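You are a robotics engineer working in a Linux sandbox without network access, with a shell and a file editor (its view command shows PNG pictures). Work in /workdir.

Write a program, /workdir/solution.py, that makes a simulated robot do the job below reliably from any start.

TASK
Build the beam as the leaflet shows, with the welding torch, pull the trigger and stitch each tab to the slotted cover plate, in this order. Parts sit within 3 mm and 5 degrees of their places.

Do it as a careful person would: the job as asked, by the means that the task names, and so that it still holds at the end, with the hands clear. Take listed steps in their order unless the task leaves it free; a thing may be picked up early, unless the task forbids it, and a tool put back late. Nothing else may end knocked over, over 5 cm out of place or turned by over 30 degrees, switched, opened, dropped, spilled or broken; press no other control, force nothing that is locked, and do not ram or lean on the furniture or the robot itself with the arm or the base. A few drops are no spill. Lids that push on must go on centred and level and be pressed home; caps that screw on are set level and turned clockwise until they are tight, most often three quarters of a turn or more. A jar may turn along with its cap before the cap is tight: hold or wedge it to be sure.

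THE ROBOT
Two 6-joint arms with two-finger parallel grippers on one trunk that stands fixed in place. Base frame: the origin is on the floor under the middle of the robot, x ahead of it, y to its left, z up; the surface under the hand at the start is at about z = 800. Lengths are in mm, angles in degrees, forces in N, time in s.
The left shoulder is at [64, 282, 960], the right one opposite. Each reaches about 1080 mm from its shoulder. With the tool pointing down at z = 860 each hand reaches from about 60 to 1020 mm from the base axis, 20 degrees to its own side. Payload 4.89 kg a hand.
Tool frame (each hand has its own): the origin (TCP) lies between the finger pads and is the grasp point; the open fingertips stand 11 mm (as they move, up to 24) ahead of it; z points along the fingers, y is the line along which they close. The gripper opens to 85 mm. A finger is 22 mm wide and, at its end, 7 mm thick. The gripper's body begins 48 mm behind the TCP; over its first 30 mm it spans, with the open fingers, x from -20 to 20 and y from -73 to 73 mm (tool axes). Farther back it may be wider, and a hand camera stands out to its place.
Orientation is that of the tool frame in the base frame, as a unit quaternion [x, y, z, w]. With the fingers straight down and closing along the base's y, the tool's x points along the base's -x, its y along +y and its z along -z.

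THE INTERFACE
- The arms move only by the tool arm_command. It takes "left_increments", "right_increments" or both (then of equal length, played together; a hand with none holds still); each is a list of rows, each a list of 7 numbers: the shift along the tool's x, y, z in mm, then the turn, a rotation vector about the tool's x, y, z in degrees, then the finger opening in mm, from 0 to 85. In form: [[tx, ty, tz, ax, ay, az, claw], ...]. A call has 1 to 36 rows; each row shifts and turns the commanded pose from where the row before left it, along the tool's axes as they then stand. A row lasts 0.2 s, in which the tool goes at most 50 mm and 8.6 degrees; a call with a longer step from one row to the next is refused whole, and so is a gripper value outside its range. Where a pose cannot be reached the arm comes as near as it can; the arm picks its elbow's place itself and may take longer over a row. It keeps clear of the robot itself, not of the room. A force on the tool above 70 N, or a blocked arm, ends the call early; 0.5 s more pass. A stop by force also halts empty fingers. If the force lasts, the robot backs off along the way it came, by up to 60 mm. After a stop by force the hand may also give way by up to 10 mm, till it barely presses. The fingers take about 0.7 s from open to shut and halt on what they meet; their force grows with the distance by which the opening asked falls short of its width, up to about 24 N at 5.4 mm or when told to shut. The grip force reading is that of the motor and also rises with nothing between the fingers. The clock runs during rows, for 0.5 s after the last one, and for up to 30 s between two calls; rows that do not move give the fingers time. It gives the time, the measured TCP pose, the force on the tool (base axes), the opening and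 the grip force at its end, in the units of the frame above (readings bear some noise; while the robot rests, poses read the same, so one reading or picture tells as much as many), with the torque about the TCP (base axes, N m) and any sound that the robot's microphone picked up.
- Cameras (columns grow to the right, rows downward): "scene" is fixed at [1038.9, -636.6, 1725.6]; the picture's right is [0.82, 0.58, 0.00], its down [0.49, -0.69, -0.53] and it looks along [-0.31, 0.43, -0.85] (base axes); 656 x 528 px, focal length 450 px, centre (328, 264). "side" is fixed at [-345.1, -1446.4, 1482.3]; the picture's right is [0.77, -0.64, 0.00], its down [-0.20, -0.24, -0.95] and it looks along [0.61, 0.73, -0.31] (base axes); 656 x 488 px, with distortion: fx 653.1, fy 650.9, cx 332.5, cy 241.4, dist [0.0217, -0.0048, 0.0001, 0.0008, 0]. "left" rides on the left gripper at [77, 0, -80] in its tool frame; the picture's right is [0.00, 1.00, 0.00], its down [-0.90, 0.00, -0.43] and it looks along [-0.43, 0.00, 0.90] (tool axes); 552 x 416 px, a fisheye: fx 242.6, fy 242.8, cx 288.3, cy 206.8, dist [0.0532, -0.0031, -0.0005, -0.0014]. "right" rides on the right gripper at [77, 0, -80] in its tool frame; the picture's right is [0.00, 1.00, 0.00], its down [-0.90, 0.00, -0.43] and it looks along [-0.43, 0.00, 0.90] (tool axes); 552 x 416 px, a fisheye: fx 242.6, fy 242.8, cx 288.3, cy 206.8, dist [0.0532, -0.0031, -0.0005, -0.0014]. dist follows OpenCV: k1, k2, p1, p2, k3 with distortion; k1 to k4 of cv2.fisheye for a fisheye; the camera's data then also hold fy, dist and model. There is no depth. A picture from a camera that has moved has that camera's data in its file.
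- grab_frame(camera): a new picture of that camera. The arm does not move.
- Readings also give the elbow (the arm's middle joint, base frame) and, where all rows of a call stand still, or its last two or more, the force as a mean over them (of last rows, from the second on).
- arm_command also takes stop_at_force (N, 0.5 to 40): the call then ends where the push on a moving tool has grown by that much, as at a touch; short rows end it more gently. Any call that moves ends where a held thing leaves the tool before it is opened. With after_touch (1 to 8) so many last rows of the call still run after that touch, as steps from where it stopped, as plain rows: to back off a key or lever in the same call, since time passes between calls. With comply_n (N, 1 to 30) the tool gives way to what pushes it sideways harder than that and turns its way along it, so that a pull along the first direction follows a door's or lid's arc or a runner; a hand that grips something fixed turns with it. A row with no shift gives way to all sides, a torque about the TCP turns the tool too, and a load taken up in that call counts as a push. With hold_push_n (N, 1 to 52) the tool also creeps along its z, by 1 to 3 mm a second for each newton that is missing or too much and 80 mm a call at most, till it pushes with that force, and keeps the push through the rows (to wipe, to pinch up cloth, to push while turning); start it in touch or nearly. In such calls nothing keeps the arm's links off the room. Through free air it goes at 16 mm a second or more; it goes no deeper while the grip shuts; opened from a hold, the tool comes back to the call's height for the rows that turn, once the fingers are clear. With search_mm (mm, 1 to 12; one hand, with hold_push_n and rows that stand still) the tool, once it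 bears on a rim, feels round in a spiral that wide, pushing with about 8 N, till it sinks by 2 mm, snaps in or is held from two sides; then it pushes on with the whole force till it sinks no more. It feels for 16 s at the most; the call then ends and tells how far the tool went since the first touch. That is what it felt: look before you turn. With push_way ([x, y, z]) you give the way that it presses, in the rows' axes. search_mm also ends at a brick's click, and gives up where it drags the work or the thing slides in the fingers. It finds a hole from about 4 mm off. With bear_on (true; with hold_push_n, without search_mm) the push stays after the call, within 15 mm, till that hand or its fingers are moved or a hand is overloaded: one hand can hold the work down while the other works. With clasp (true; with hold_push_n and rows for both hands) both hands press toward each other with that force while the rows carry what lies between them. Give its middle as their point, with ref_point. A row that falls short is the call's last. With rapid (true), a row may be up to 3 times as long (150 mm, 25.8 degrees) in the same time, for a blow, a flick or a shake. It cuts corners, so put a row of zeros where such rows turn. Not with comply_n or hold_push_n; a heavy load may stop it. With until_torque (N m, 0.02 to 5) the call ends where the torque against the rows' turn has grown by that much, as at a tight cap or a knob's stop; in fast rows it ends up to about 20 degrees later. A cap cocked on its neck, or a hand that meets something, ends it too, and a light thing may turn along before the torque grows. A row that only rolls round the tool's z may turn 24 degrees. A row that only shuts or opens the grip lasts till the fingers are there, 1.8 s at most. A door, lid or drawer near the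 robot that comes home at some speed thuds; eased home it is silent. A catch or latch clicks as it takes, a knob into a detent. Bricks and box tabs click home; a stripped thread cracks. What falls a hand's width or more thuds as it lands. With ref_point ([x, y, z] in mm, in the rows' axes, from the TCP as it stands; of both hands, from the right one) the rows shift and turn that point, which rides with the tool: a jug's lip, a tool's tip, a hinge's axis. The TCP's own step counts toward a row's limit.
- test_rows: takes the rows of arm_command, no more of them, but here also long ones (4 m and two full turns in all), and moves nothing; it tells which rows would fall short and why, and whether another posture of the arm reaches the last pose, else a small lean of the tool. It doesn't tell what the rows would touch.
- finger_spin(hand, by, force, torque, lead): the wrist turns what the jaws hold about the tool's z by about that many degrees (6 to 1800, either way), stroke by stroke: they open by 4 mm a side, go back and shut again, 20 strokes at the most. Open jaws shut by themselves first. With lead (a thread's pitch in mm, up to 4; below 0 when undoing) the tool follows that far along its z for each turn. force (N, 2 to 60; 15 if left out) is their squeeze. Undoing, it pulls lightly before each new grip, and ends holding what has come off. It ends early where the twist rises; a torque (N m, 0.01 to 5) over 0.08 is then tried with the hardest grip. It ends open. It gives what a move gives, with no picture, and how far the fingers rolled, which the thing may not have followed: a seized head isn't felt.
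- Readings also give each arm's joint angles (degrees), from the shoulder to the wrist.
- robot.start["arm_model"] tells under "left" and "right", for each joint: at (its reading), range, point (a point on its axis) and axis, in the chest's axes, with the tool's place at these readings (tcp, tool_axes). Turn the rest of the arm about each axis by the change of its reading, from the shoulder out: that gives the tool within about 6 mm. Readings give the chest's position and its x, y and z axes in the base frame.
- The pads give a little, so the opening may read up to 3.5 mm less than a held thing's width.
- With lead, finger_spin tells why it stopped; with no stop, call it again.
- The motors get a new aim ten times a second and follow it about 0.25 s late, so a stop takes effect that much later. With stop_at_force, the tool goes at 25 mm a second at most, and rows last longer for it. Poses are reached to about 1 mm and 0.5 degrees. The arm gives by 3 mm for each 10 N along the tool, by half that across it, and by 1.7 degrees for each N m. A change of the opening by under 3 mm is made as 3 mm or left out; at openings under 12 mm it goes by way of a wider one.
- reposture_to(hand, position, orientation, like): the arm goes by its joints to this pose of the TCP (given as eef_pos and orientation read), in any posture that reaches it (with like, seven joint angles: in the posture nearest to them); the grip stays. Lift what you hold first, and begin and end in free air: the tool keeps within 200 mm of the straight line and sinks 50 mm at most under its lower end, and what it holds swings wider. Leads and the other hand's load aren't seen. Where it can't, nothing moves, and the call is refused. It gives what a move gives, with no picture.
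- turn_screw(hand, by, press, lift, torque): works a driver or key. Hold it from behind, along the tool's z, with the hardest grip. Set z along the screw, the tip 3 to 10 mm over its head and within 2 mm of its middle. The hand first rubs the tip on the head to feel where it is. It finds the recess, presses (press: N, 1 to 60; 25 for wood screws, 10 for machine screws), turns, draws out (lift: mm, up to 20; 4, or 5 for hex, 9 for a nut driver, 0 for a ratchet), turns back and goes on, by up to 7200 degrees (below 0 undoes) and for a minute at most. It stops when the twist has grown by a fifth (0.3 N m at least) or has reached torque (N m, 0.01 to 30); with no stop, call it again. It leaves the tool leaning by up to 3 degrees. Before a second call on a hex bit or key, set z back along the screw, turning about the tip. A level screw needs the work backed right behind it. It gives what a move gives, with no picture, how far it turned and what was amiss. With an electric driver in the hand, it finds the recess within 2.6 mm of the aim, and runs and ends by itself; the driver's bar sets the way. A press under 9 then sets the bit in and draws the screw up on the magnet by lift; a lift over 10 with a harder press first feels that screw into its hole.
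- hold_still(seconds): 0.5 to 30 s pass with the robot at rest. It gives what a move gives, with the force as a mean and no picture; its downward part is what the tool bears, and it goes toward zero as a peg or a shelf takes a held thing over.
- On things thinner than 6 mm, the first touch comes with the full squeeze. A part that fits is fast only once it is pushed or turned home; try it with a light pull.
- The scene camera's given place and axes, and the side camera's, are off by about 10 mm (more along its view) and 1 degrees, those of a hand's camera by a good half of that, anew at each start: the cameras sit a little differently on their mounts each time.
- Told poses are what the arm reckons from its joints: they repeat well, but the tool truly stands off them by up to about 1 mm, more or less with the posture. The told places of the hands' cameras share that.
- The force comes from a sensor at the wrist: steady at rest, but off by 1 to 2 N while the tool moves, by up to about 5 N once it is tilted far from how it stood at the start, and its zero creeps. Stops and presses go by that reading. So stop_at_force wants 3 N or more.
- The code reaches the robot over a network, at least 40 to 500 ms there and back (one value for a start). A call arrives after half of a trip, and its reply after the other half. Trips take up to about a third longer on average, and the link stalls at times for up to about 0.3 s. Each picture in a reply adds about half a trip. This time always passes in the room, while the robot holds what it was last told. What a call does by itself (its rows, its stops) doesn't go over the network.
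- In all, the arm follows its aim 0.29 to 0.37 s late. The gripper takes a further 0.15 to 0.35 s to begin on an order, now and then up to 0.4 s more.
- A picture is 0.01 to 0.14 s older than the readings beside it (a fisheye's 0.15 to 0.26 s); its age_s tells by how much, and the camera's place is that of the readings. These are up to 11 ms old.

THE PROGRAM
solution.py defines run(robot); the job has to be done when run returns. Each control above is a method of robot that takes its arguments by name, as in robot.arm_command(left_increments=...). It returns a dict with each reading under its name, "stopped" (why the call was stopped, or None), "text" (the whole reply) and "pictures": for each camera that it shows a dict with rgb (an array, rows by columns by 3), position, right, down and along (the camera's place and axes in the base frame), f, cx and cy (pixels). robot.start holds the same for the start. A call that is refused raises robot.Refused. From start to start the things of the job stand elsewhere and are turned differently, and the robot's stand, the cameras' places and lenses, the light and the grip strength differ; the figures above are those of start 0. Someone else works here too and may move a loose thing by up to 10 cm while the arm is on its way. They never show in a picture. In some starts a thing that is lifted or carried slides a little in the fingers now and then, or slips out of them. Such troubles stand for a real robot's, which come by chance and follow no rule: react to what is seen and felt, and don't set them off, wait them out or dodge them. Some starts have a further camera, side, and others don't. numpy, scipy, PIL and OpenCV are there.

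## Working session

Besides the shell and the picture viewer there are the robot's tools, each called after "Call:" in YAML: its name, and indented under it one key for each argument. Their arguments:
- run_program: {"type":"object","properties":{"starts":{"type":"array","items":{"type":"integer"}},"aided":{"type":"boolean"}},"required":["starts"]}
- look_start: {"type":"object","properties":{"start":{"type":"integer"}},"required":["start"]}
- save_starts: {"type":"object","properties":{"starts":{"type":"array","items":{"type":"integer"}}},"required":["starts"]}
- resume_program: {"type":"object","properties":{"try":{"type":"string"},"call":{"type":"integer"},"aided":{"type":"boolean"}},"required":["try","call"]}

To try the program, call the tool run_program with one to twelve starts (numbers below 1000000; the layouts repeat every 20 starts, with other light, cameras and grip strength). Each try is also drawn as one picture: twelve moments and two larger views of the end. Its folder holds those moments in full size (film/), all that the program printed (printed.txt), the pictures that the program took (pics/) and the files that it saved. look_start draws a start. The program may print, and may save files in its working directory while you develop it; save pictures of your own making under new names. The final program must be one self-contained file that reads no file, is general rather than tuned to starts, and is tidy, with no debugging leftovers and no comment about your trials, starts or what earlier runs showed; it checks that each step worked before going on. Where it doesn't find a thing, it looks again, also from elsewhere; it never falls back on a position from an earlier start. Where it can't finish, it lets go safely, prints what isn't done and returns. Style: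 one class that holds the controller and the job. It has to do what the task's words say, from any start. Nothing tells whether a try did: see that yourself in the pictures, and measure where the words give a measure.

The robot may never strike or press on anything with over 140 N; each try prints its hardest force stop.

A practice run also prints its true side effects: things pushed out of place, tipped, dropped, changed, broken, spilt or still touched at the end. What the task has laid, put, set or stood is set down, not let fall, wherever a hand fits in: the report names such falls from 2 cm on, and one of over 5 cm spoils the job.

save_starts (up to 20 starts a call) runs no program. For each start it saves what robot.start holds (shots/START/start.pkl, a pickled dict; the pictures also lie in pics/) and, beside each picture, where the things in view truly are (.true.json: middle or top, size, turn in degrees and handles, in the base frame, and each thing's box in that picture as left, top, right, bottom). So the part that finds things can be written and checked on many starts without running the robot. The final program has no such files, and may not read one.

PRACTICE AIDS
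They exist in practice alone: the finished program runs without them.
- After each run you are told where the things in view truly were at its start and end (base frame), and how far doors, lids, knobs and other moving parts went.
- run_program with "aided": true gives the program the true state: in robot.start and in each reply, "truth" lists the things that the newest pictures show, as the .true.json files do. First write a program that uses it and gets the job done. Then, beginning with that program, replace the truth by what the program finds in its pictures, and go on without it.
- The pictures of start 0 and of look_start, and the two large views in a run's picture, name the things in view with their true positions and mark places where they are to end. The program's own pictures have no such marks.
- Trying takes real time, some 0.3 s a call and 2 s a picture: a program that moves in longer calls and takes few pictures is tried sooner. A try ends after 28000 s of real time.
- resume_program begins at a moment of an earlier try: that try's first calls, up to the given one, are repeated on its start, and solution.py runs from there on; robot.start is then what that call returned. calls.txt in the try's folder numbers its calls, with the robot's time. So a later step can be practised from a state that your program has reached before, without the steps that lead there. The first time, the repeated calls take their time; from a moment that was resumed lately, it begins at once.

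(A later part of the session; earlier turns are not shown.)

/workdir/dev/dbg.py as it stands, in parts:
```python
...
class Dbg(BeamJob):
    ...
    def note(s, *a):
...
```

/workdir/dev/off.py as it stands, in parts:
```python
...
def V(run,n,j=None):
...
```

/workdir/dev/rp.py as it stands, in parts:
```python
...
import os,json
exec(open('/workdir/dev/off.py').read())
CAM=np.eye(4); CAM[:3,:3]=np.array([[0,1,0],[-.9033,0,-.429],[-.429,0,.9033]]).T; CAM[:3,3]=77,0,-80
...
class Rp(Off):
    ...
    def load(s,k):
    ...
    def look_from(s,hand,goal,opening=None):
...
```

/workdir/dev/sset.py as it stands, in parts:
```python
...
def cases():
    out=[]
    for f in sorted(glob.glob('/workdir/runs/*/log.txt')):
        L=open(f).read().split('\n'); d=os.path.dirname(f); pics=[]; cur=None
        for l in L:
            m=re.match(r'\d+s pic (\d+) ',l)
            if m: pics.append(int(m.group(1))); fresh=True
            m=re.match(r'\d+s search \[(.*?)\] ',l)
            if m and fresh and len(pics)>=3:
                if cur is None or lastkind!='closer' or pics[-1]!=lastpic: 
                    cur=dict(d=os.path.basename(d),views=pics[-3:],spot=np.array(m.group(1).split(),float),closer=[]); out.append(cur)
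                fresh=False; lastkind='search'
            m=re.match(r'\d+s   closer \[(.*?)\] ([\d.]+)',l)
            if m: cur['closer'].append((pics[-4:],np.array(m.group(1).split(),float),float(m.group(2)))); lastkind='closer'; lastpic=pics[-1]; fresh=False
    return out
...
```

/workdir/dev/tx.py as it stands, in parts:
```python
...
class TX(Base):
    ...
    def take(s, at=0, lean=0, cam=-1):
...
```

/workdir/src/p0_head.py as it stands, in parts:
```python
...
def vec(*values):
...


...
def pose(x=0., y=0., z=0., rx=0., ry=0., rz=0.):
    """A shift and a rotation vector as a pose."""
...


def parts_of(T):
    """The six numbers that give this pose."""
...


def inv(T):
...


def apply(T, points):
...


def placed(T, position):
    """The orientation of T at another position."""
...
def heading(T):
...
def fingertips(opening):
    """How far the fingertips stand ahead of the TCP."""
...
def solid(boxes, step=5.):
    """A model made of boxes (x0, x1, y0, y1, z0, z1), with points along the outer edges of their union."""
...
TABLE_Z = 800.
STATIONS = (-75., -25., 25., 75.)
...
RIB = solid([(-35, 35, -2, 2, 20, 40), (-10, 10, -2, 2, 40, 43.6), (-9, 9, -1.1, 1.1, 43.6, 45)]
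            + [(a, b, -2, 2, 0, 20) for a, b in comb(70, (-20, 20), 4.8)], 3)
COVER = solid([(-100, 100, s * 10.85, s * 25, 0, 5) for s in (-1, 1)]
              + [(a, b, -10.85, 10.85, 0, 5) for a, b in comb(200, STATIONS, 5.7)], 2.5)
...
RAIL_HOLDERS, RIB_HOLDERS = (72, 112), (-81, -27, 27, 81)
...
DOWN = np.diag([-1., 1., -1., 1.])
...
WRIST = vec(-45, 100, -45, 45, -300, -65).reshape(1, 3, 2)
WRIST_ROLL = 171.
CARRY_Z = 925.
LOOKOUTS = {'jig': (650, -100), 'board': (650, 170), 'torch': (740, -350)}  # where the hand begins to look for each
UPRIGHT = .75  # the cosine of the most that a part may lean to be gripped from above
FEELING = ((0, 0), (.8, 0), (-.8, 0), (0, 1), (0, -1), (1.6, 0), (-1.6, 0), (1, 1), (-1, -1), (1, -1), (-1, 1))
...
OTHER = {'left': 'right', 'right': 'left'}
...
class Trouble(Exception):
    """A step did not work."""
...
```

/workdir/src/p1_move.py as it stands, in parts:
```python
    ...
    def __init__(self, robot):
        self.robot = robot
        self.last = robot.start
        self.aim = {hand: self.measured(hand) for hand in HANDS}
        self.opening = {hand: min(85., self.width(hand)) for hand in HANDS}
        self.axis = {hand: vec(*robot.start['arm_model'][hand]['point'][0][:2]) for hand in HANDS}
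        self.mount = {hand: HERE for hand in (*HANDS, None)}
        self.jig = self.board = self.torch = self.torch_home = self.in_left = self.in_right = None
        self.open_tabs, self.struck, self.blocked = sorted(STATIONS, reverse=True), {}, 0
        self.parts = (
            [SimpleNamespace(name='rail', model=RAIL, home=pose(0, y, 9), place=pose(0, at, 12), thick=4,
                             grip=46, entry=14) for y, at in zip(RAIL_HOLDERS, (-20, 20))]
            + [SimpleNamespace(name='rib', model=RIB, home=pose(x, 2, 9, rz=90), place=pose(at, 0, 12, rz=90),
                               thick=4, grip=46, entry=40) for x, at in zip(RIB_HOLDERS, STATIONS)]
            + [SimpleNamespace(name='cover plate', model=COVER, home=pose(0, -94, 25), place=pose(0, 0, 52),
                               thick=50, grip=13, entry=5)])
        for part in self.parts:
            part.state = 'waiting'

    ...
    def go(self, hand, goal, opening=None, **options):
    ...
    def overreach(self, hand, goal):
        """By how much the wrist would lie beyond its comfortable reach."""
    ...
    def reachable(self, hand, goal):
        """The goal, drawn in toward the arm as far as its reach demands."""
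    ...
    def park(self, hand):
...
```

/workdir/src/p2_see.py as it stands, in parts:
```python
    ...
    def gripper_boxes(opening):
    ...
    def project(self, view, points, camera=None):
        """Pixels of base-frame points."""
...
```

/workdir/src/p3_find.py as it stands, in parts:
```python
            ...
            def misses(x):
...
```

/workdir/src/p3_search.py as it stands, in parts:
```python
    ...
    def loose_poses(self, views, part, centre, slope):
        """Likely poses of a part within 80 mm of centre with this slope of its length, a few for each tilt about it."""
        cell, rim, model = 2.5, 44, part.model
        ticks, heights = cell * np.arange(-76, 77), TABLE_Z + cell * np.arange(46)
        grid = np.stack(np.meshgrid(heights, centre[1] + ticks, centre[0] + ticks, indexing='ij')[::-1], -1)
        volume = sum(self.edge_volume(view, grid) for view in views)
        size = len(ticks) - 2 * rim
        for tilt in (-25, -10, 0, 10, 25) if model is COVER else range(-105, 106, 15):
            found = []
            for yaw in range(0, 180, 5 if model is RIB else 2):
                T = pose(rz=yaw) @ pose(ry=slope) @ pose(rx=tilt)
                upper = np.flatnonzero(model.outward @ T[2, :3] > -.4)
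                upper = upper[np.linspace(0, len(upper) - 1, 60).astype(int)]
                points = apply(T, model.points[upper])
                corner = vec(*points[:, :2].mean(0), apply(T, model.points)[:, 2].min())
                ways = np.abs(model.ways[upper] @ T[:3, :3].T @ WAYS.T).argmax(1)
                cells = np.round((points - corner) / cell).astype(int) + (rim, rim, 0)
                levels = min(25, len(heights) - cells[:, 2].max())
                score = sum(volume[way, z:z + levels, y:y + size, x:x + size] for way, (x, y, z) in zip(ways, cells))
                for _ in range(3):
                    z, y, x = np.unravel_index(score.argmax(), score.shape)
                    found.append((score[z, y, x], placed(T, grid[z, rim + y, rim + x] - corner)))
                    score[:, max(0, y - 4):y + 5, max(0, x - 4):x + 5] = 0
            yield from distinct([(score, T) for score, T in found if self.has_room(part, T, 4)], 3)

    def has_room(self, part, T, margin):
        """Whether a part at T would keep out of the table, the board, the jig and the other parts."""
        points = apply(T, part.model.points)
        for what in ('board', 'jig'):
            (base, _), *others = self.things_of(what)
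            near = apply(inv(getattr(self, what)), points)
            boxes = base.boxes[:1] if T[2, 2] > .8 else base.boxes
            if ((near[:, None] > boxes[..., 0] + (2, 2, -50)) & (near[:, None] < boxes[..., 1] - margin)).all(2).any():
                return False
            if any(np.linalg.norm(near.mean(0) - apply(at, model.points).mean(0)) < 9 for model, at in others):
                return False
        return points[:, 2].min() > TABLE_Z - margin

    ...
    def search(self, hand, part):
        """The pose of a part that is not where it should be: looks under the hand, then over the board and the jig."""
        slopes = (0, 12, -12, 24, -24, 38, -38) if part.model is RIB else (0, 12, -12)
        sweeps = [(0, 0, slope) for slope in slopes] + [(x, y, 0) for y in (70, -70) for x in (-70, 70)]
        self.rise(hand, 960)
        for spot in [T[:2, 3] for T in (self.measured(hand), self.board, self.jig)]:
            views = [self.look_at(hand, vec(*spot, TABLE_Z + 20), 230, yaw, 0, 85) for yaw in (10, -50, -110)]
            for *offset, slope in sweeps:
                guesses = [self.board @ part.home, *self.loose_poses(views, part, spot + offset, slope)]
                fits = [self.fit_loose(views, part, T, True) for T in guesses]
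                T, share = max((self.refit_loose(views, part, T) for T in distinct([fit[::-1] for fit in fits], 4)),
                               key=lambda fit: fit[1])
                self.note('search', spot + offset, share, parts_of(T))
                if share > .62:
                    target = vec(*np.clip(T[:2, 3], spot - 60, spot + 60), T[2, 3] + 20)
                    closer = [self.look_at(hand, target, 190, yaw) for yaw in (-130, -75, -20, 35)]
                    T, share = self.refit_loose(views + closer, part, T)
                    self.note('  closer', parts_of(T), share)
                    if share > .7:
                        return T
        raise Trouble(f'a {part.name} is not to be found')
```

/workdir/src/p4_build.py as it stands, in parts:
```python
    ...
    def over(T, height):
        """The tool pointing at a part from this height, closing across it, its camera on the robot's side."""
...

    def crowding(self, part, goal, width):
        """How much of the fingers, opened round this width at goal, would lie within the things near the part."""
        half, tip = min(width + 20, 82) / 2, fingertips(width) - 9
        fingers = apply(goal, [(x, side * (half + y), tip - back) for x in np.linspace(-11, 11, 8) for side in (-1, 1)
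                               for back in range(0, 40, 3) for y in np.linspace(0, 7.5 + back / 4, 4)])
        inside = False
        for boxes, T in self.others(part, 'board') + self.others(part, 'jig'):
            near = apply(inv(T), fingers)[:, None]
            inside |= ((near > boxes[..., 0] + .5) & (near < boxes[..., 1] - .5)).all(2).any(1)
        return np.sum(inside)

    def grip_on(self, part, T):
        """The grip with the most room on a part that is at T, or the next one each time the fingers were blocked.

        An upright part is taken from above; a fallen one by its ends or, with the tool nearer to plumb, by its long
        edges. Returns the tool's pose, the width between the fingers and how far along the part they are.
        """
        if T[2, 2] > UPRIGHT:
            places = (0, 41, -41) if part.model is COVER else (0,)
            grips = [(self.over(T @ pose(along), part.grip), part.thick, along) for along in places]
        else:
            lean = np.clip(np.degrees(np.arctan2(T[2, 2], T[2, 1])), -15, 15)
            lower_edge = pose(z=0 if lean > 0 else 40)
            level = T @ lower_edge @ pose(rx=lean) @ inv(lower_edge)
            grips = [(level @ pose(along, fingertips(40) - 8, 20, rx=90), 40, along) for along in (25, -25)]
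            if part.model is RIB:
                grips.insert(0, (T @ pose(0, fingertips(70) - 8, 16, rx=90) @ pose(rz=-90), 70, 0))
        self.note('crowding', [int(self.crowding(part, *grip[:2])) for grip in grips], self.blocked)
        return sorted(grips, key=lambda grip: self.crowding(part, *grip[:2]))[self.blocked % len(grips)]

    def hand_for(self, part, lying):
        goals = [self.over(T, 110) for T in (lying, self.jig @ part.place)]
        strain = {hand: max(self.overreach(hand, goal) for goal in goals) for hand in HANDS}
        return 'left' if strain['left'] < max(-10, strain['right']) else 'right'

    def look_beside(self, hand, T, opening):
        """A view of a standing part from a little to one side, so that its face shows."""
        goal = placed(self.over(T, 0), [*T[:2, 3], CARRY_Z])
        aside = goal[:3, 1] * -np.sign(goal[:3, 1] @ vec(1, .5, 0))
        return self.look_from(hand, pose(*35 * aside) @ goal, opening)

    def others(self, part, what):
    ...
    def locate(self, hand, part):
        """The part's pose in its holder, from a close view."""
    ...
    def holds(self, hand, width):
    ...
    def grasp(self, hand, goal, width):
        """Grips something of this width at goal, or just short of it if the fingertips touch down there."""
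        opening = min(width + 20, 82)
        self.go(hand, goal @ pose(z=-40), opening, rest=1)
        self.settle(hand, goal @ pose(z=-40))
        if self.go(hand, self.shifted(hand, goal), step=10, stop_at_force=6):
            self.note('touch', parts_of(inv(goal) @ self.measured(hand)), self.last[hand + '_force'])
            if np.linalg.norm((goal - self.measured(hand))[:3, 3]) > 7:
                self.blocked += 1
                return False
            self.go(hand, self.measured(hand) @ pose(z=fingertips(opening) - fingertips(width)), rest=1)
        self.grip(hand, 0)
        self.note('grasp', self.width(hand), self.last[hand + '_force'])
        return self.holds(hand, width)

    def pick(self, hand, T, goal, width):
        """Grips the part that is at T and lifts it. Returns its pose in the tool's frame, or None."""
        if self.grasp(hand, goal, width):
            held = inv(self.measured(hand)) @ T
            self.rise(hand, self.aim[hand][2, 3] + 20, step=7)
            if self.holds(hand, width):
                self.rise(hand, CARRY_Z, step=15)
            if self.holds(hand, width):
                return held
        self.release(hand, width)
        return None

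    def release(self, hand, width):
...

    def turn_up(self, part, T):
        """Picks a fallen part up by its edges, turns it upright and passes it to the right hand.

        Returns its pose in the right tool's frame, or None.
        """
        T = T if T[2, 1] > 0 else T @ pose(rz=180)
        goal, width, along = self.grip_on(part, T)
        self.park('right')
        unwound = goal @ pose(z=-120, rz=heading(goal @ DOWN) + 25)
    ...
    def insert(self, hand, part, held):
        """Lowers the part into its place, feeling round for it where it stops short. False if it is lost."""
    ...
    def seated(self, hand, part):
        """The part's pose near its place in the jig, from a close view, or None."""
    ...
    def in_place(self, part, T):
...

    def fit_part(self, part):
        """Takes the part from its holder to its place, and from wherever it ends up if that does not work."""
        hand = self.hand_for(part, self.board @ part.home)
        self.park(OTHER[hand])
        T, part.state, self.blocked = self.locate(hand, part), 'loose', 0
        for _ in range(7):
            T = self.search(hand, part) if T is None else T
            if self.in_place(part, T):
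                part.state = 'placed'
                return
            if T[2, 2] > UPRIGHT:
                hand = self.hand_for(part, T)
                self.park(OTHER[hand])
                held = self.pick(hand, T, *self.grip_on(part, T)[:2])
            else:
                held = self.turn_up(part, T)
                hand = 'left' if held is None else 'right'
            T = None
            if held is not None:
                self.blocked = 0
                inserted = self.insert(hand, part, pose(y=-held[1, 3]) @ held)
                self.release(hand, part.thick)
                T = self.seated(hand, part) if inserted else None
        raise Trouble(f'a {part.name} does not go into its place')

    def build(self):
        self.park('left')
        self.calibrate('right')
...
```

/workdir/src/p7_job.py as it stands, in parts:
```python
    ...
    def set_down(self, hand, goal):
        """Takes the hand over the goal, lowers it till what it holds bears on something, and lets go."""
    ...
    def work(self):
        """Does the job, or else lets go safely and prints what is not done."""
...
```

View /workdir/pics/a.png

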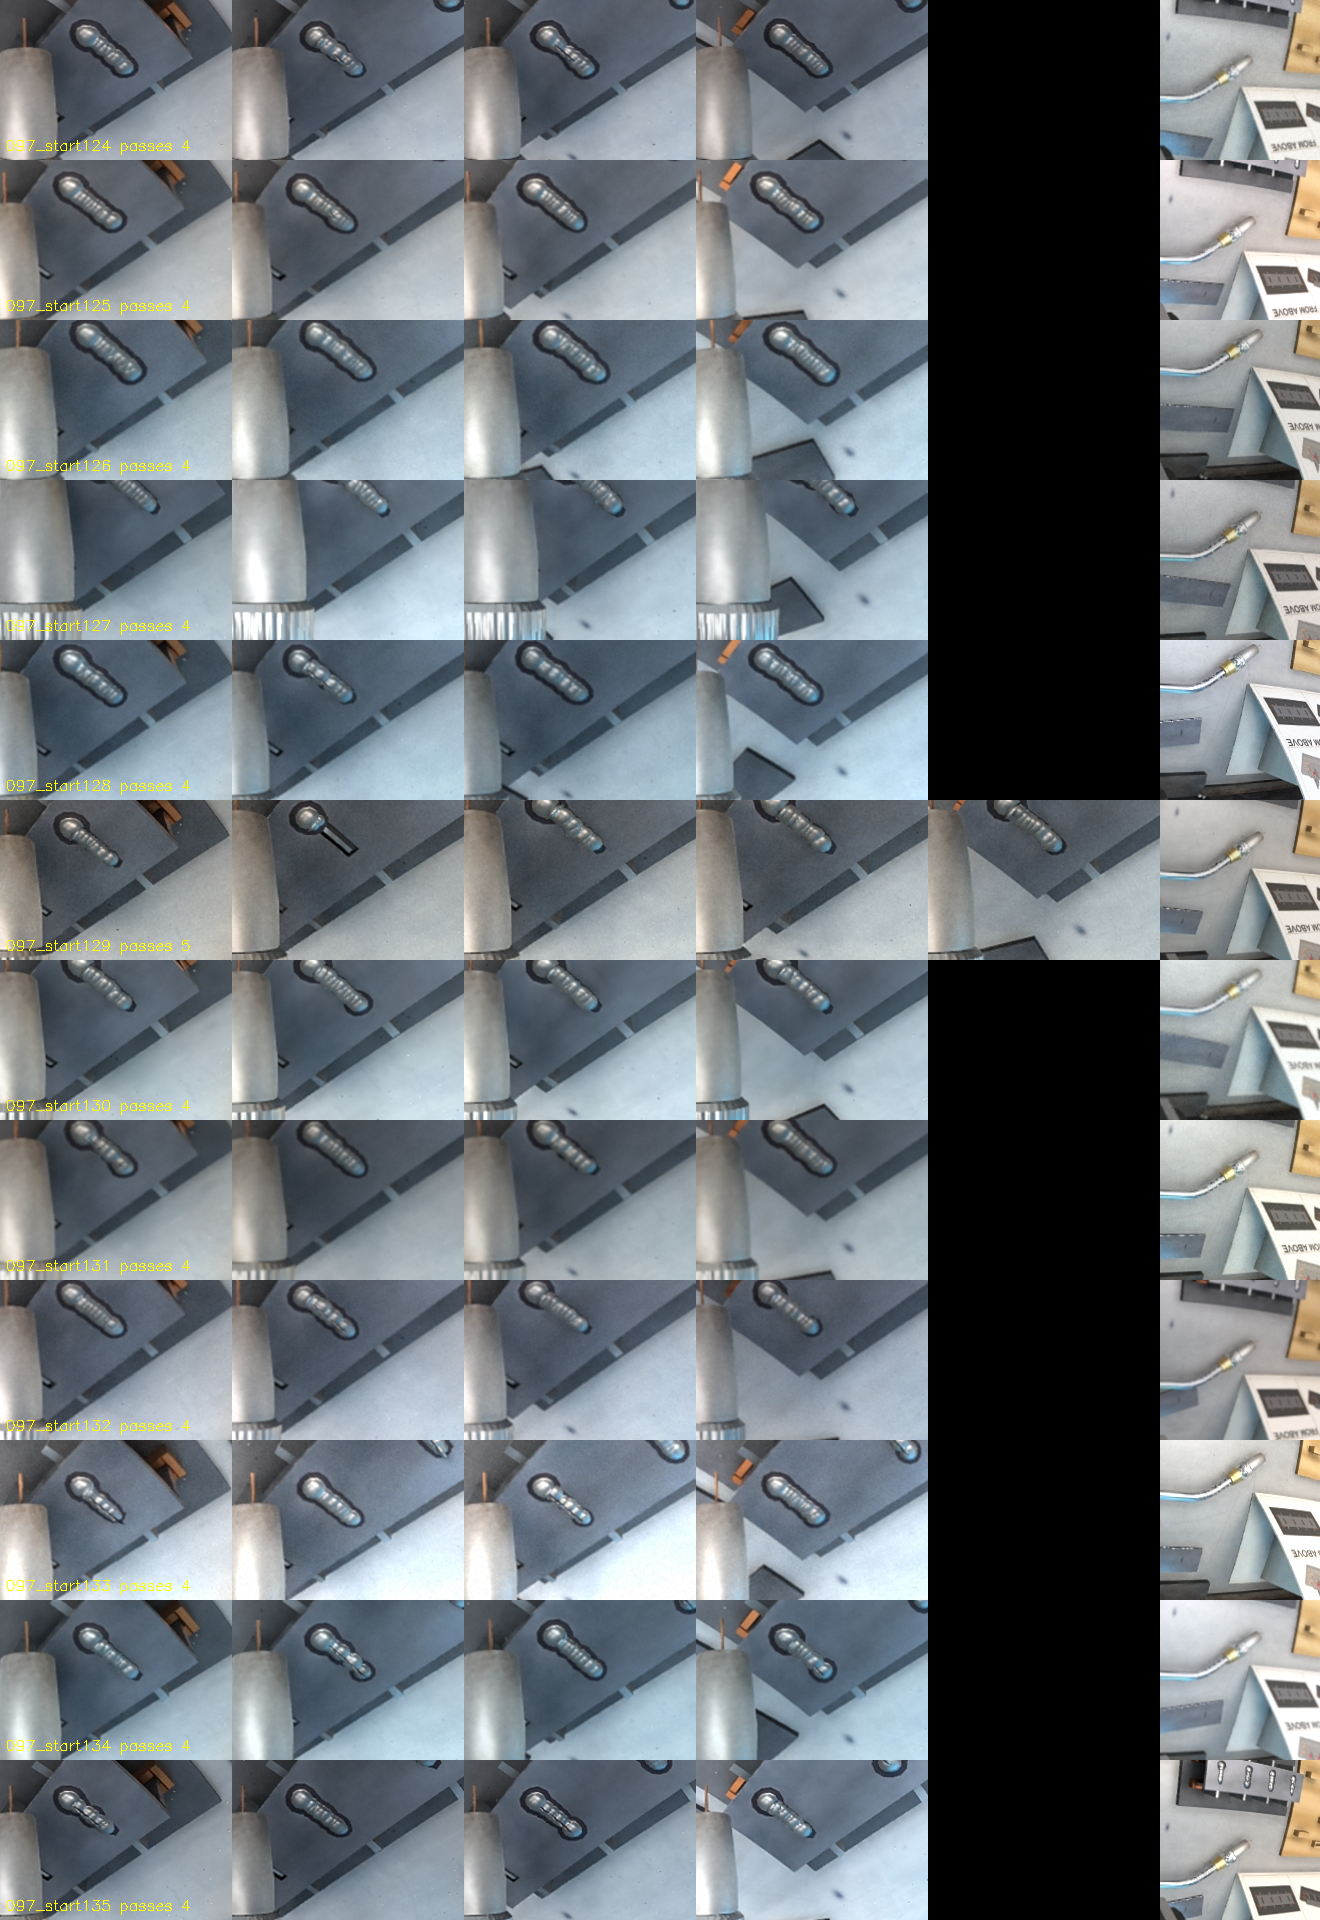

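```bash
cd /workdir && python - <<'E'
import json,glob,numpy as np
rows={}
for d in sorted(glob.glob('shots/*')):
    th={}
    for f in glob.glob(d+'/**/*.true.json',recursive=True):
        j=json.load(open(f))
        for t in (j if isinstance(j,list) else j.get('things',j.get('truth',[]))): th[(t['name'],tuple(t.get('centre',t.get('top',[0]))))]=t
    b=[t for t in th.values() if t['name']=='beam jig']
    if not b: continue
    c=np.array(b[0]['centre'])
    for t in th.values():
        if 'centre' in t: rows.setdefault(t['name'],[]).append(np.array(t['centre'])-c)
    print(d,c,end=' | ')
print()
for k,v in rows.items():
    v=np.array(v); print(k,len(v),v.min(0),v.max(0))
E
awk '$2>270 && $2<300' runs/096_start103/calls.txt | cut -c1-200
```

```text
shots/0 [ 635. -185.  813.] | shots/1 [585. -85. 813.] | shots/10 [585. -85. 813.] | shots/11 [635. -85. 813.] | shots/12 [685.  15. 813.] | shots/13 [585. -85. 813.] | shots/14 [ 635. -135.  813.] | shots/15 [ 735. -135.  813.] | shots/16 [635. -35. 813.] | shots/17 [585. -35. 813.] | shots/18 [ 585. -135.  813.] | shots/19 [585. -85. 813.] | shots/2 [ 585. -135.  813.] | shots/3 [ 585. -135.  813.] | shots/4 [685. -35. 813.] | shots/5 [ 685. -185.  813.] | shots/6 [585. -35. 813.] | shots/7 [ 635. -135.  813.] | shots/8 [ 585. -135.  813.] | shots/9 [635. -85. 813.] | 
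long notched rail 40 [ 16. 339.  16.] [ 30. 382.  16.]
short cross rib 80 [-63. 267.  18.] [111. 272.  18.]
slotted cover plate 20 [ 19. 173.  14.] [ 30. 176.  14.]
welding torch 20 [ 160. -156.    1.] [ 160. -156.    1.]
trigger mode dial 19 [145. 580. 255.] [145. 580. 255.]
current dial 5 [145. 700. 255.] [145. 700. 255.]
welding magnet 20 [-30. 461.  -5.] [-30. 461.  -5.]
steel test coupon 34 [ -35. -233.  -10.] [ 128. -200.  -10.]
magnetic earth clamp 11 [-40. 600.  18.] [-40. 600.  18.]
welder power switch 4 [145. 715. 172.] [145. 715. 172.]
beam jig 20 [0. 0. 0.] [0. 0. 0.]
leaflet 2 [280. 245. 120.] [280. 245. 120.]
gas test button 10 [147. 647. 172.] [148. 647. 172.]
beam parts board 14 [ 18. 268.  -1.] [ 30. 270.  -1.]
torch trigger 8 [ 176. -233.    2.] [ 176. -232.    2.]
gas nozzle 12 [135.  18.   0.] [135.  18.   0.]
earth plug 1 [123. 705.  62.] [123. 705.  62.]
109 271.8 s arm_command
110 272.1 s grab_frame
111 275.0 s arm_command
112 275.3 s grab_frame
113 287.0 s arm_command
114 289.9 s arm_command
115 291.1 s arm_command
116 292.7 s arm_command
117 294.3 s arm_command
118 295.5 s arm_command
119 297.9 s arm_command
120 299.4 s arm_command
```

View /workdir/runs/096_start103/film.png

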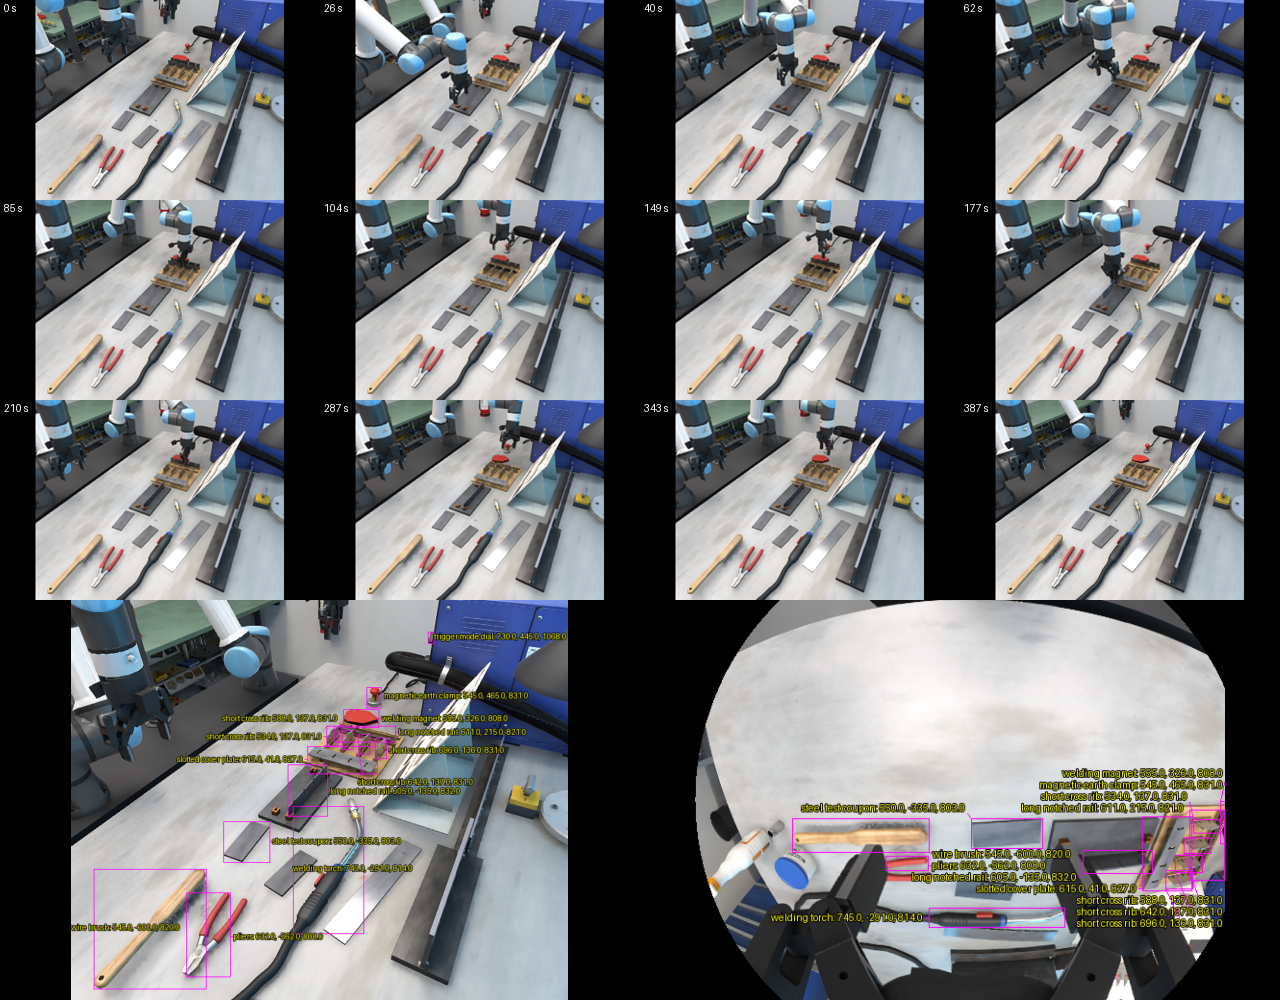

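```bash
cd /workdir && for s in 100 101 102 103 104 105 106 107; do echo "== $s"; grep -v " pic " runs/096_start$s/log.txt | awk '/DROP/{print; f=1; next} f&&/closer/{print; f=0; g=1; next} g&&/crowding|grasp|touch|stage|seated/{printf "      %s\n",$0; if(/seated/)g=0}' | cut -c1-110 | head -24; done
```

```text
== 100
131s DROP rail 0.41
189s   closer [628.78  -8.39 832.32 -90.51   2.62  -2.51] 0.88
      189s crowding [0, 0] 0
      211s touch [ 0.08  0.1  -3.42  0.23 -0.06 -0.05] [0.4, 0.3, 1.2]
      215s grasp 40.0 [0.2, 0.1, -0.1]
      233s stage [ 0.44 -2.6  -0.32  0.76  0.07  2.55] 0.59
      248s MOVE stopped in row 1 (left hand): the held thing left the tool; the commanded pose is now the meas
      248s grasp 3.9 [1.1, -0.8, -0.5]
      315s seated [ 0.04  0.19  1.64  0.07  0.1  -0.2 ] 0.78
335s DROP rib 0.19
393s   closer [597.87  27.76 829.79  48.31  93.87  74.17] 0.89
      393s crowding [0, 60, 0] 0
      418s touch [ 0.48 -0.36 -4.38 -0.39  0.1   0.29] [0.4, -0.1, 2.0]
      421s MOVE stopped in row 1 (left hand): the force on the tool passed its limit at 70 N (the readings are
      421s grasp 29.7 [0.3, -0.8, 6.9]
      478s crowding [0, 71, 0] 0
      499s touch [ 0.79  0.28 -6.03 -0.08 -0.02 -0.31] [0.7, -0.2, 0.3]
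      502s MOVE stopped in row 1 (left hand): the held thing left the tool; the commanded pose is now the meas
      502s grasp 0.0 [0.2, 0.0, -0.8]
      560s crowding [0, 0, 0] 0
      580s touch [ 0.15 -0.42 -1.68  0.49 -0.16  0.04] [-0.4, 0.2, 2.0]
      584s grasp 70.0 [-0.3, -0.9, 3.9]
      601s stage [-1.32 -0.69 -0.68 -0.43  0.53  1.19] 0.9
      614s grasp 3.9 [0.0, 0.2, 0.6]
== 101
400s DROP rib 0.55
462s   closer [695.78 -27.03 864.38  19.51 -50.33 110.9 ] 0.34
      602s crowding [0, 0, 0] 0
      631s grasp 69.9 [-3.9, 5.9, 14.2]
      654s stage [-1.99  0.38 -0.96  5.68  0.65  0.17] 0.81
      673s grasp 4.0 [1.0, -1.6, 0.4]
      708s seated [ 0.08  0.13 -0.07 -0.2   0.02 -0.11] 0.81
737s DROP rib 0.48
799s   closer [634.13 242.8  839.41  17.12   1.66   0.19] 0.53
== 102
130s DROP rail 0.34
186s   closer [584.02  95.38 822.21  71.87  -2.55  -1.5 ] 0.91
      186s crowding [42, 55] 0
      210s touch [  0.1   -0.4  -10.26  -0.21   0.22   0.42] [0.7, 1.2, 2.4]
== 103
91s DROP rail 0.03
149s   closer [614.2  193.91 810.69  28.72  -0.26  -1.32] 0.84
      149s crowding [0] 0
      170s grasp 4.0 [-0.7, -0.5, 1.3]
      195s seated [-0.31 -0.11  1.    0.18  0.1   0.04] 0.83
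216s DROP rail 0.2
275s   closer [610.48 232.15 811.57  60.39  -0.13  -0.06] 0.91
      275s crowding [88, 88] 0
      293s MOVE stopped in row 4 (left hand): the force on the tool passed its limit at 70 N (the readings are
      294s MOVE stopped in row 4 (left hand): the force on the tool passed its limit at 70 N (the readings are
      296s touch [ -29.34   -0.22 -102.15   -1.94   11.13  -58.02] [0.6, -0.9, 0.4]
      353s crowding [96, 96] 1
== 104
94s DROP rail 0.24
154s   closer [729.96 217.6  856.8   30.39 110.08 109.78] 0.88
      154s crowding [0, 0] 0
      179s grasp 40.0 [-0.5, 1.7, 3.9]
      199s stage [-0.46  0.07  0.71  0.42 -0.03  0.25] 0.91
      213s grasp 4.1 [-0.2, -0.5, 0.1]
      286s seated [ 0.46  0.04  0.15 -0.04  0.05 -0.06] 0.72
312s DROP rail 0.77
375s   closer [ 636.96   52.96  816.32  -56.81 -100.46   93.2 ] 0.87
      375s crowding [0, 22] 0
      402s touch [-0.38 -0.48 -4.93  0.32 -0.04 -0.09] [-1.2, -1.1, 1.0]
      406s grasp 40.5 [-0.6, 0.0, 2.8]
      428s stage [-0.28 -0.04 -2.68  0.24  0.43  0.06] 0.95
      443s grasp 4.1 [0.6, -0.8, -0.1]
      514s seated [-0.57  0.23  0.63  0.15 -0.18 -0.03] 0.83
633s DROP rib 0.69
694s   closer [713.06  86.56 802.2  -43.09   0.02  -0.12] 0.77
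      694s crowding [7, 173, 122] 0
      712s touch [ -5.76   1.68 -50.36  -2.39   0.6    0.75] [0.4, -1.1, 2.0]
      774s crowding [3, 180, 120] 1
      795s touch [ -0.4    1.06 -25.6    0.22  -0.19   0.01] [0.1, 0.9, -0.4]
== 105
127s DROP rail 0.55
184s   closer [691.76 -39.9  811.69  83.77  -0.96  -0.77] 0.91
      184s crowding [109, 77] 0
      208s touch [  0.23  -0.42 -23.97   0.    -0.18  -0.07] [0.0, -0.6, 1.4]
== 106
254s DROP rib 0.96
309s   closer [584.66 -50.51 832.    -0.05   0.16 177.46] 0.9
      309s crowding [0] 0
      325s grasp 4.0 [-0.3, 0.2, 0.0]
      345s seated [-0.13  0.15  0.31  0.16 -0.16 -0.07] 0.89
364s DROP rib 0.22
419s   closer [636.78 184.01 829.5   46.28  97.96  82.5 ] 0.9
      419s crowding [0, 0, 12] 0
      438s touch [-0.07 -0.39 -3.15 -0.45  0.05  0.28] [0.3, -0.3, 1.4]
      442s grasp 69.9 [-0.5, 0.0, -0.5]
      458s stage [-0.23 -1.58  1.9  -1.19  0.04  0.06] 0.82
      470s grasp 4.0 [-0.9, 0.5, 0.3]
      499s seated [-0.12  0.01  0.67 -0.11 -0.5   0.19] 0.8
559s DROP cover plate 0.84
616s   closer [589.02  -7.57 857.43  -0.16  -0.16 103.65] 0.86
      616s crowding [0, 0, 0] 0
      641s grasp 50.0 [-3.1, 0.1, 6.9]
      660s seated [-0.29 -0.4   0.54 -0.96  0.05  0.15] 0.98
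== 107
139s DROP rail 0.72
201s   closer [609.33 -28.52 831.54 -59.85 -92.53  72.85] 0.85
      201s crowding [0, 0] 0
      229s grasp 40.0 [5.1, 0.9, 2.8]
      252s stage [-0.45  1.53 -3.03  5.27  0.85  0.51] 0.81
      270s grasp 3.9 [-0.5, 0.0, 0.2]
      301s seated [-0.46  0.1   1.33  0.13 -0.01  0.08] 0.87
328s DROP rib 0.99
390s   closer [ 633.01 -210.46  812.74   -0.04    0.17    2.2 ] 0.86
      399s crowding [0] 0
      414s grasp 3.9 [-0.6, 1.5, 0.9]
      440s seated [ 0.79 -0.01  3.44 -0.39  0.02 -0.02] 0.87
462s DROP rib 0.77
524s   closer [645.07 -52.97 854.88 -47.57 -95.26  96.21] 0.86
      524s crowding [0, 0, 0] 0
      550s grasp 69.9 [-0.3, 1.5, 11.2]
      570s stage [-0.23 -2.21  0.12 -1.   -0.87 -1.52] 0.85
      587s grasp 3.9 [0.1, -1.0, 0.1]
      619s seated [-0.05  0.05  1.64 -0.13 -0.08  0.05] 0.85
```

```bash
cd /workdir && python - <<'E'
import re
p='src/p4_build.py'; s=open(p).read()
a=s.index("    def crowding("); b=s.index("    def hand_for(")
s=s[:a]+'''    def crowding(self, part, goal, width):
        """How much of the gripper, as it shuts on this width at goal, would lie within the things near the part."""
        opening, tip = min(width + 20, 82), fingertips(width) - 9
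        fingers = [(x, side * y, tip - back) for x in np.linspace(-11, 11, 8) for side in (-1, 1)
                   for back in range(0, 40, 3) for y in np.arange(width / 2 + 2, opening / 2 + 8 + back / 4, 2.5)]
        points = apply(goal, [*fingers, *solid([*self.gripper_boxes(opening)[::3], *WRIST]).points])
        inside = points[:, 2] < TABLE_Z
        for boxes, T in self.others(part, 'board') + self.others(part, 'jig'):
            near = apply(inv(T), points)[:, None]
            inside |= ((near > boxes[..., 0] + .5) & (near < boxes[..., 1] - .5)).all(2).any(1)
        return np.sum(inside)

    def grips(self, part, T):
        """Ways to grip a part that is at T: the tool's pose, the width between the fingers, a use and a handicap.

        An upright part, taken from above, can be inserted. One that is taken by its edges, about square to its face,
        can be turned up. Any other grip only serves to lay it on the table.
        """
        if T[2, 2] > UPRIGHT:
            for along in (0, 41, -41) if part.model is COVER else (0,):
                yield self.over(T @ pose(along), part.grip), part.thick, 'insert', 0
        for axis, width, spots in part.pinches:
            across = T[:3, axis] * np.copysign(1, T[:3, axis] @ vec(.3, 1, 0))
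            yaw, rise = np.degrees([np.arctan2(-across[0], across[1]), np.arcsin(across[2])])
            for skew in (0, np.clip(rise, -15, 15)) if axis == 2 else (0,):
                tool = pose(rz=yaw) @ pose(rx=rise - skew) @ DOWN
                depth = 8 + width / 2 * abs(np.sin(np.radians(skew))) - fingertips(width)
                for x, z in spots if abs(rise - skew) < 45 else ():
                    square = abs(tool[:3, 2] @ T[:3, 1]) > .9 and (axis == 0 or 20 < abs(x) < 70)
                    yield (placed(tool, apply(T, (x, 0, z))) @ pose(z=depth), width, 'turn' if square else 'lay',
                           (1 if square else 6) + abs(x) / 25 + abs(z - 16) / 16 + abs(rise - skew) / 10)

    def grip_on(self, part, T):
        """The grip with the most room and the least handicap, unless one like it has missed before."""
        def cost(grip):
            goal, width, _, handicap = grip
            alike = [np.linalg.norm((goal - miss)[:3, 3]) < 20 and abs(goal[:3, 1] @ miss[:3, 1]) > .9
                     for miss in self.misses]
            return self.crowding(part, goal, width) + handicap + 5 * sum(alike)

        self.note('grips', [(use, width, parts_of(inv(T) @ goal)[:3].round(), round(cost((goal, width, use, h)), 1), round(h, 1)) for goal, width, use, h in sorted(self.grips(part, T), key=cost)[:4]])
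        grip = min(self.grips(part, T), key=cost, default=None)
        if grip is None:
            raise Trouble(f'a {part.name} lies where it cannot be gripped')
        return grip[:3]

'''+s[b:]
s=s.replace('''                self.blocked += 1
                return False
''','''                return False
''')
s=s.replace('''        self.grip(hand, 0)
        self.note('grasp', self.width(hand), self.last[hand + '_force'])
        return self.holds(hand, width)
''','''        self.grip(hand, max(0, width - 8))  # the fingertips move ahead as they shut, so a miss must not shut them
        self.note('grasp', self.width(hand), self.last[hand + '_force'])
        if self.holds(hand, width):
            self.opening[hand] = 0
        return self.holds(hand, width)
''')
s=s.replace('''            if self.holds(hand, width):
                return held
        self.release(hand, width)
''','''            if self.holds(hand, width):
                return held
        else:
            self.misses.append(goal)
        self.release(hand, width)
''')
a=s.index("    def turn_up("); b=s.index("        for _ in range(3):\n            views = [self.look_from('right', self.over(stage")
s=s[:a]+'''    def lay_flat(self, hand, part, held):
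        """Lays the held part on the bare table before the jig, where there is room for a better grip."""
        T = self.aim[hand] @ held
        ways = [pose(rz=heading(self.jig) + flip - heading(T)) @ placed(T, (0, 0, 0)) for flip in (0, 180)]
        T = max(ways, key=lambda T: (T @ inv(held))[:3, 0] @ vec(-1, .3, 0))
        T = placed(T, apply(self.jig, BARE_TABLE) - (0, 0, apply(T, part.model.points)[:, 2].min()))
        self.go(hand, self.reachable(hand, placed(self.aim[hand], [*self.aim[hand][:2, 3], 980])), step=15)
        self.set_down(hand, T @ inv(held))

    def turn_up(self, part, held, width):
        """Turns the part that the left hand holds by its edges upright, and passes it to the right hand.

        Returns its pose in the right tool's frame, or None.
        """
        held = held if held[2, 1] < 0 else held @ pose(rz=180)
        stage = pose(600, 0, 990, rz=65)
        lifted = self.reachable('left', placed(self.aim['left'], [*self.aim['left'][:2, 3], 980]))
        for goal in (lifted, pose(600, 60, 1000, rz=-25) @ DOWN, stage @ inv(held)):
            self.go('left', goal, step=20, turn=6)
            if not self.holds('left', width):
                return None
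        along = inv(held)[0, 3]
        along = 0 if width > 60 else np.sign(along) * max(0, 50 - abs(along))
        stage, thing = stage @ pose(-along), [(part.model, pose(along))]
'''+s[b:]
a=s.index("    def fit_part("); b=s.index("    def build(")
s=s[:a]+'''    def take(self, part, T):
        """Takes the part that is at T in a hand. Returns that hand and, if it can be inserted so, its pose in it."""
        goal, width, use = self.grip_on(part, T)
        if use == 'insert':
            hand = self.hand_for(part, T)
        else:
            hand = 'left' if self.overreach('left', goal @ pose(z=-80)) < 0 else 'right'
        self.park(OTHER[hand])
        if use != 'insert':
            self.go(hand, self.reachable(hand, goal @ pose(z=-120)))
        held = self.pick(hand, T, goal, width)
        if held is None or use == 'insert':
            return hand, held
        if use == 'turn' and hand == 'left':
            held = self.turn_up(part, held, width)
            return 'left' if held is None else 'right', held
        self.lay_flat(hand, part, held)
        return hand, None

    def fit_part(self, part):
        """Takes the part from its holder to its place, and from wherever it ends up if that does not work."""
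        hand = self.hand_for(part, self.board @ part.home)
        self.park(OTHER[hand])
        T, part.state, self.misses = self.locate(hand, part), 'loose', []
        for _ in range(9):
            T = self.search(hand, part) if T is None else T
            if self.in_place(part, T):
                part.state = 'placed'
                return
            (hand, held), T = self.take(part, T), None
            if held is not None:
                inserted = self.insert(hand, part, pose(y=-held[1, 3]) @ held)
                self.release(hand, part.thick)
                T = self.seated(hand, part) if inserted else None
        raise Trouble(f'a {part.name} does not go into its place')

'''+s[b:]
open(p,'w').write(s)

p='src/p0_head.py'; s=open(p).read()
s=s.replace("WRIST_ROLL = 171.\n","")
s=s.replace("UPRIGHT = .75 ","""BARE_TABLE = vec(60, 165, 0)  # in the jig's frame
# Where the fingers can hold a fallen part: its axis along which they shut, its width there, and spots (x, z) on it.
RAIL_PINCHES = ((2, 40, [(x, 20) for x in np.arange(-87.5, 88, 12.5)]),
                (1, 4, [(x, z) for x in (-50, 0, 50) for z in (8, 32)]))
RIB_PINCHES = ((0, 70, [(0, z) for z in (8, 16, 24, 32)]), (2, 40, [(-25, 20), (25, 20)]),
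               (1, 4, [(x, z) for x in (-28, 0, 28) for z in (8, 32)]))
UPRIGHT = .75 """)
s=s.replace("self.open_tabs, self.struck, self.blocked = sorted(STATIONS, reverse=True), {}, 0","self.open_tabs, self.struck, self.misses = sorted(STATIONS, reverse=True), {}, []")
s=s.replace("""                             grip=46, entry=14) for y, at in zip(RAIL_HOLDERS, (-20, 20))]""","""                             grip=46, entry=14, pinches=RAIL_PINCHES) for y, at in zip(RAIL_HOLDERS, (-20, 20))]""")
s=s.replace("""thick=4, grip=46, entry=40) for x, at in zip(RIB_HOLDERS, STATIONS)]""","""thick=4, grip=46, entry=40, pinches=RIB_PINCHES) for x, at in zip(RIB_HOLDERS, STATIONS)]""")
s=s.replace("""thick=50, grip=13, entry=5)])""","""thick=50, grip=13, entry=5, pinches=())])""")
open(p,'w').write(s)

p='src/p3_search.py'; s=open(p).read()
s=s.replace("""            if any(np.linalg.norm(near.mean(0) - apply(at, model.points).mean(0)) < 9 for model, at in others):
""","""            if any(np.linalg.norm(near.mean(0) - apply(at, model.points).mean(0)) < 9 for model, at in others
                   if (model is RIB) == (part.model is RIB)):
""")
s=s.replace("""        self.rise(hand, 960)
        for spot""","""        self.park(OTHER[hand])
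        self.rise(hand, 960)
        for spot""")
open(p,'w').write(s)
E
cat > dev/g1.py <<'E'
exec(open('/workdir/dev/off.py').read())
import re
for d in sorted(glob.glob('/workdir/runs/096_start*')):
    n=0; seen=True
    for l in open(d+'/log.txt'):
        m=re.match(r'\d+s pic (\d+)',l)
        if m: n=int(m.group(1))
        if 'DROP' in l: seen=False
        m=re.search(r'closer \[(.*)\] (\S+)',l)
        if m and float(m.group(2))>.7 and not seen:
            seen=True
            j,v=V(d.split('/')[-1],n); T=pose(*map(float,m.group(1).split())); j.misses=[]
            part=[p for p in j.parts if p.state=='loose'][0]
            print(d[-3:],n,part.name,'tilt %.0f slope %.0f'%(np.degrees(np.arccos(T[2,2])),np.degrees(np.arcsin(T[2,0]))),end=' ')
            j.note=lambda *a: print(str(a[1]).replace('array','').replace('np.float64',''))
            t=time.time(); j.grip_on(part,T)
print(time.time()-t)
j,v=V('096_start103',17); 
im=np.ascontiguousarray(v.raw[...,::-1])
j,v=V('096_start105',21); im=np.ascontiguousarray(v.raw[...,::-1])
for y in (165,200,250,300):
    for q in j.project(v,apply(j.jig,[(x,y,0) for x in range(-100,400,10)])): cv2.circle(im,tuple(int(a) for a in q),1,(0,0,255),-1)
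j2,v=V('096_start103',28); im2=np.ascontiguousarray(v.raw[...,::-1])
for y in (165,200,250,300):
    for q in j2.project(v,apply(j2.jig,[(x,y,0) for x in range(-100,400,10)])): cv2.circle(im2,tuple(int(a) for a in q),1,(0,0,255),-1)
cv2.imwrite('/workdir/pics/a.png',np.hstack([im,im2]))
E
python dev/g1.py
```

```text
100 26 rail tilt 91 slope -0 Traceback (most recent call last):
  File "/workdir/dev/g1.py", line 16, in <module>
    t=time.time(); j.grip_on(part,T)
                   ~~~~~~~~~^^^^^^^^
  File "<string>", line 833, in grip_on
  File "<string>", line 814, in grips
AttributeError: 'types.SimpleNamespace' object has no attribute 'pinches'
```

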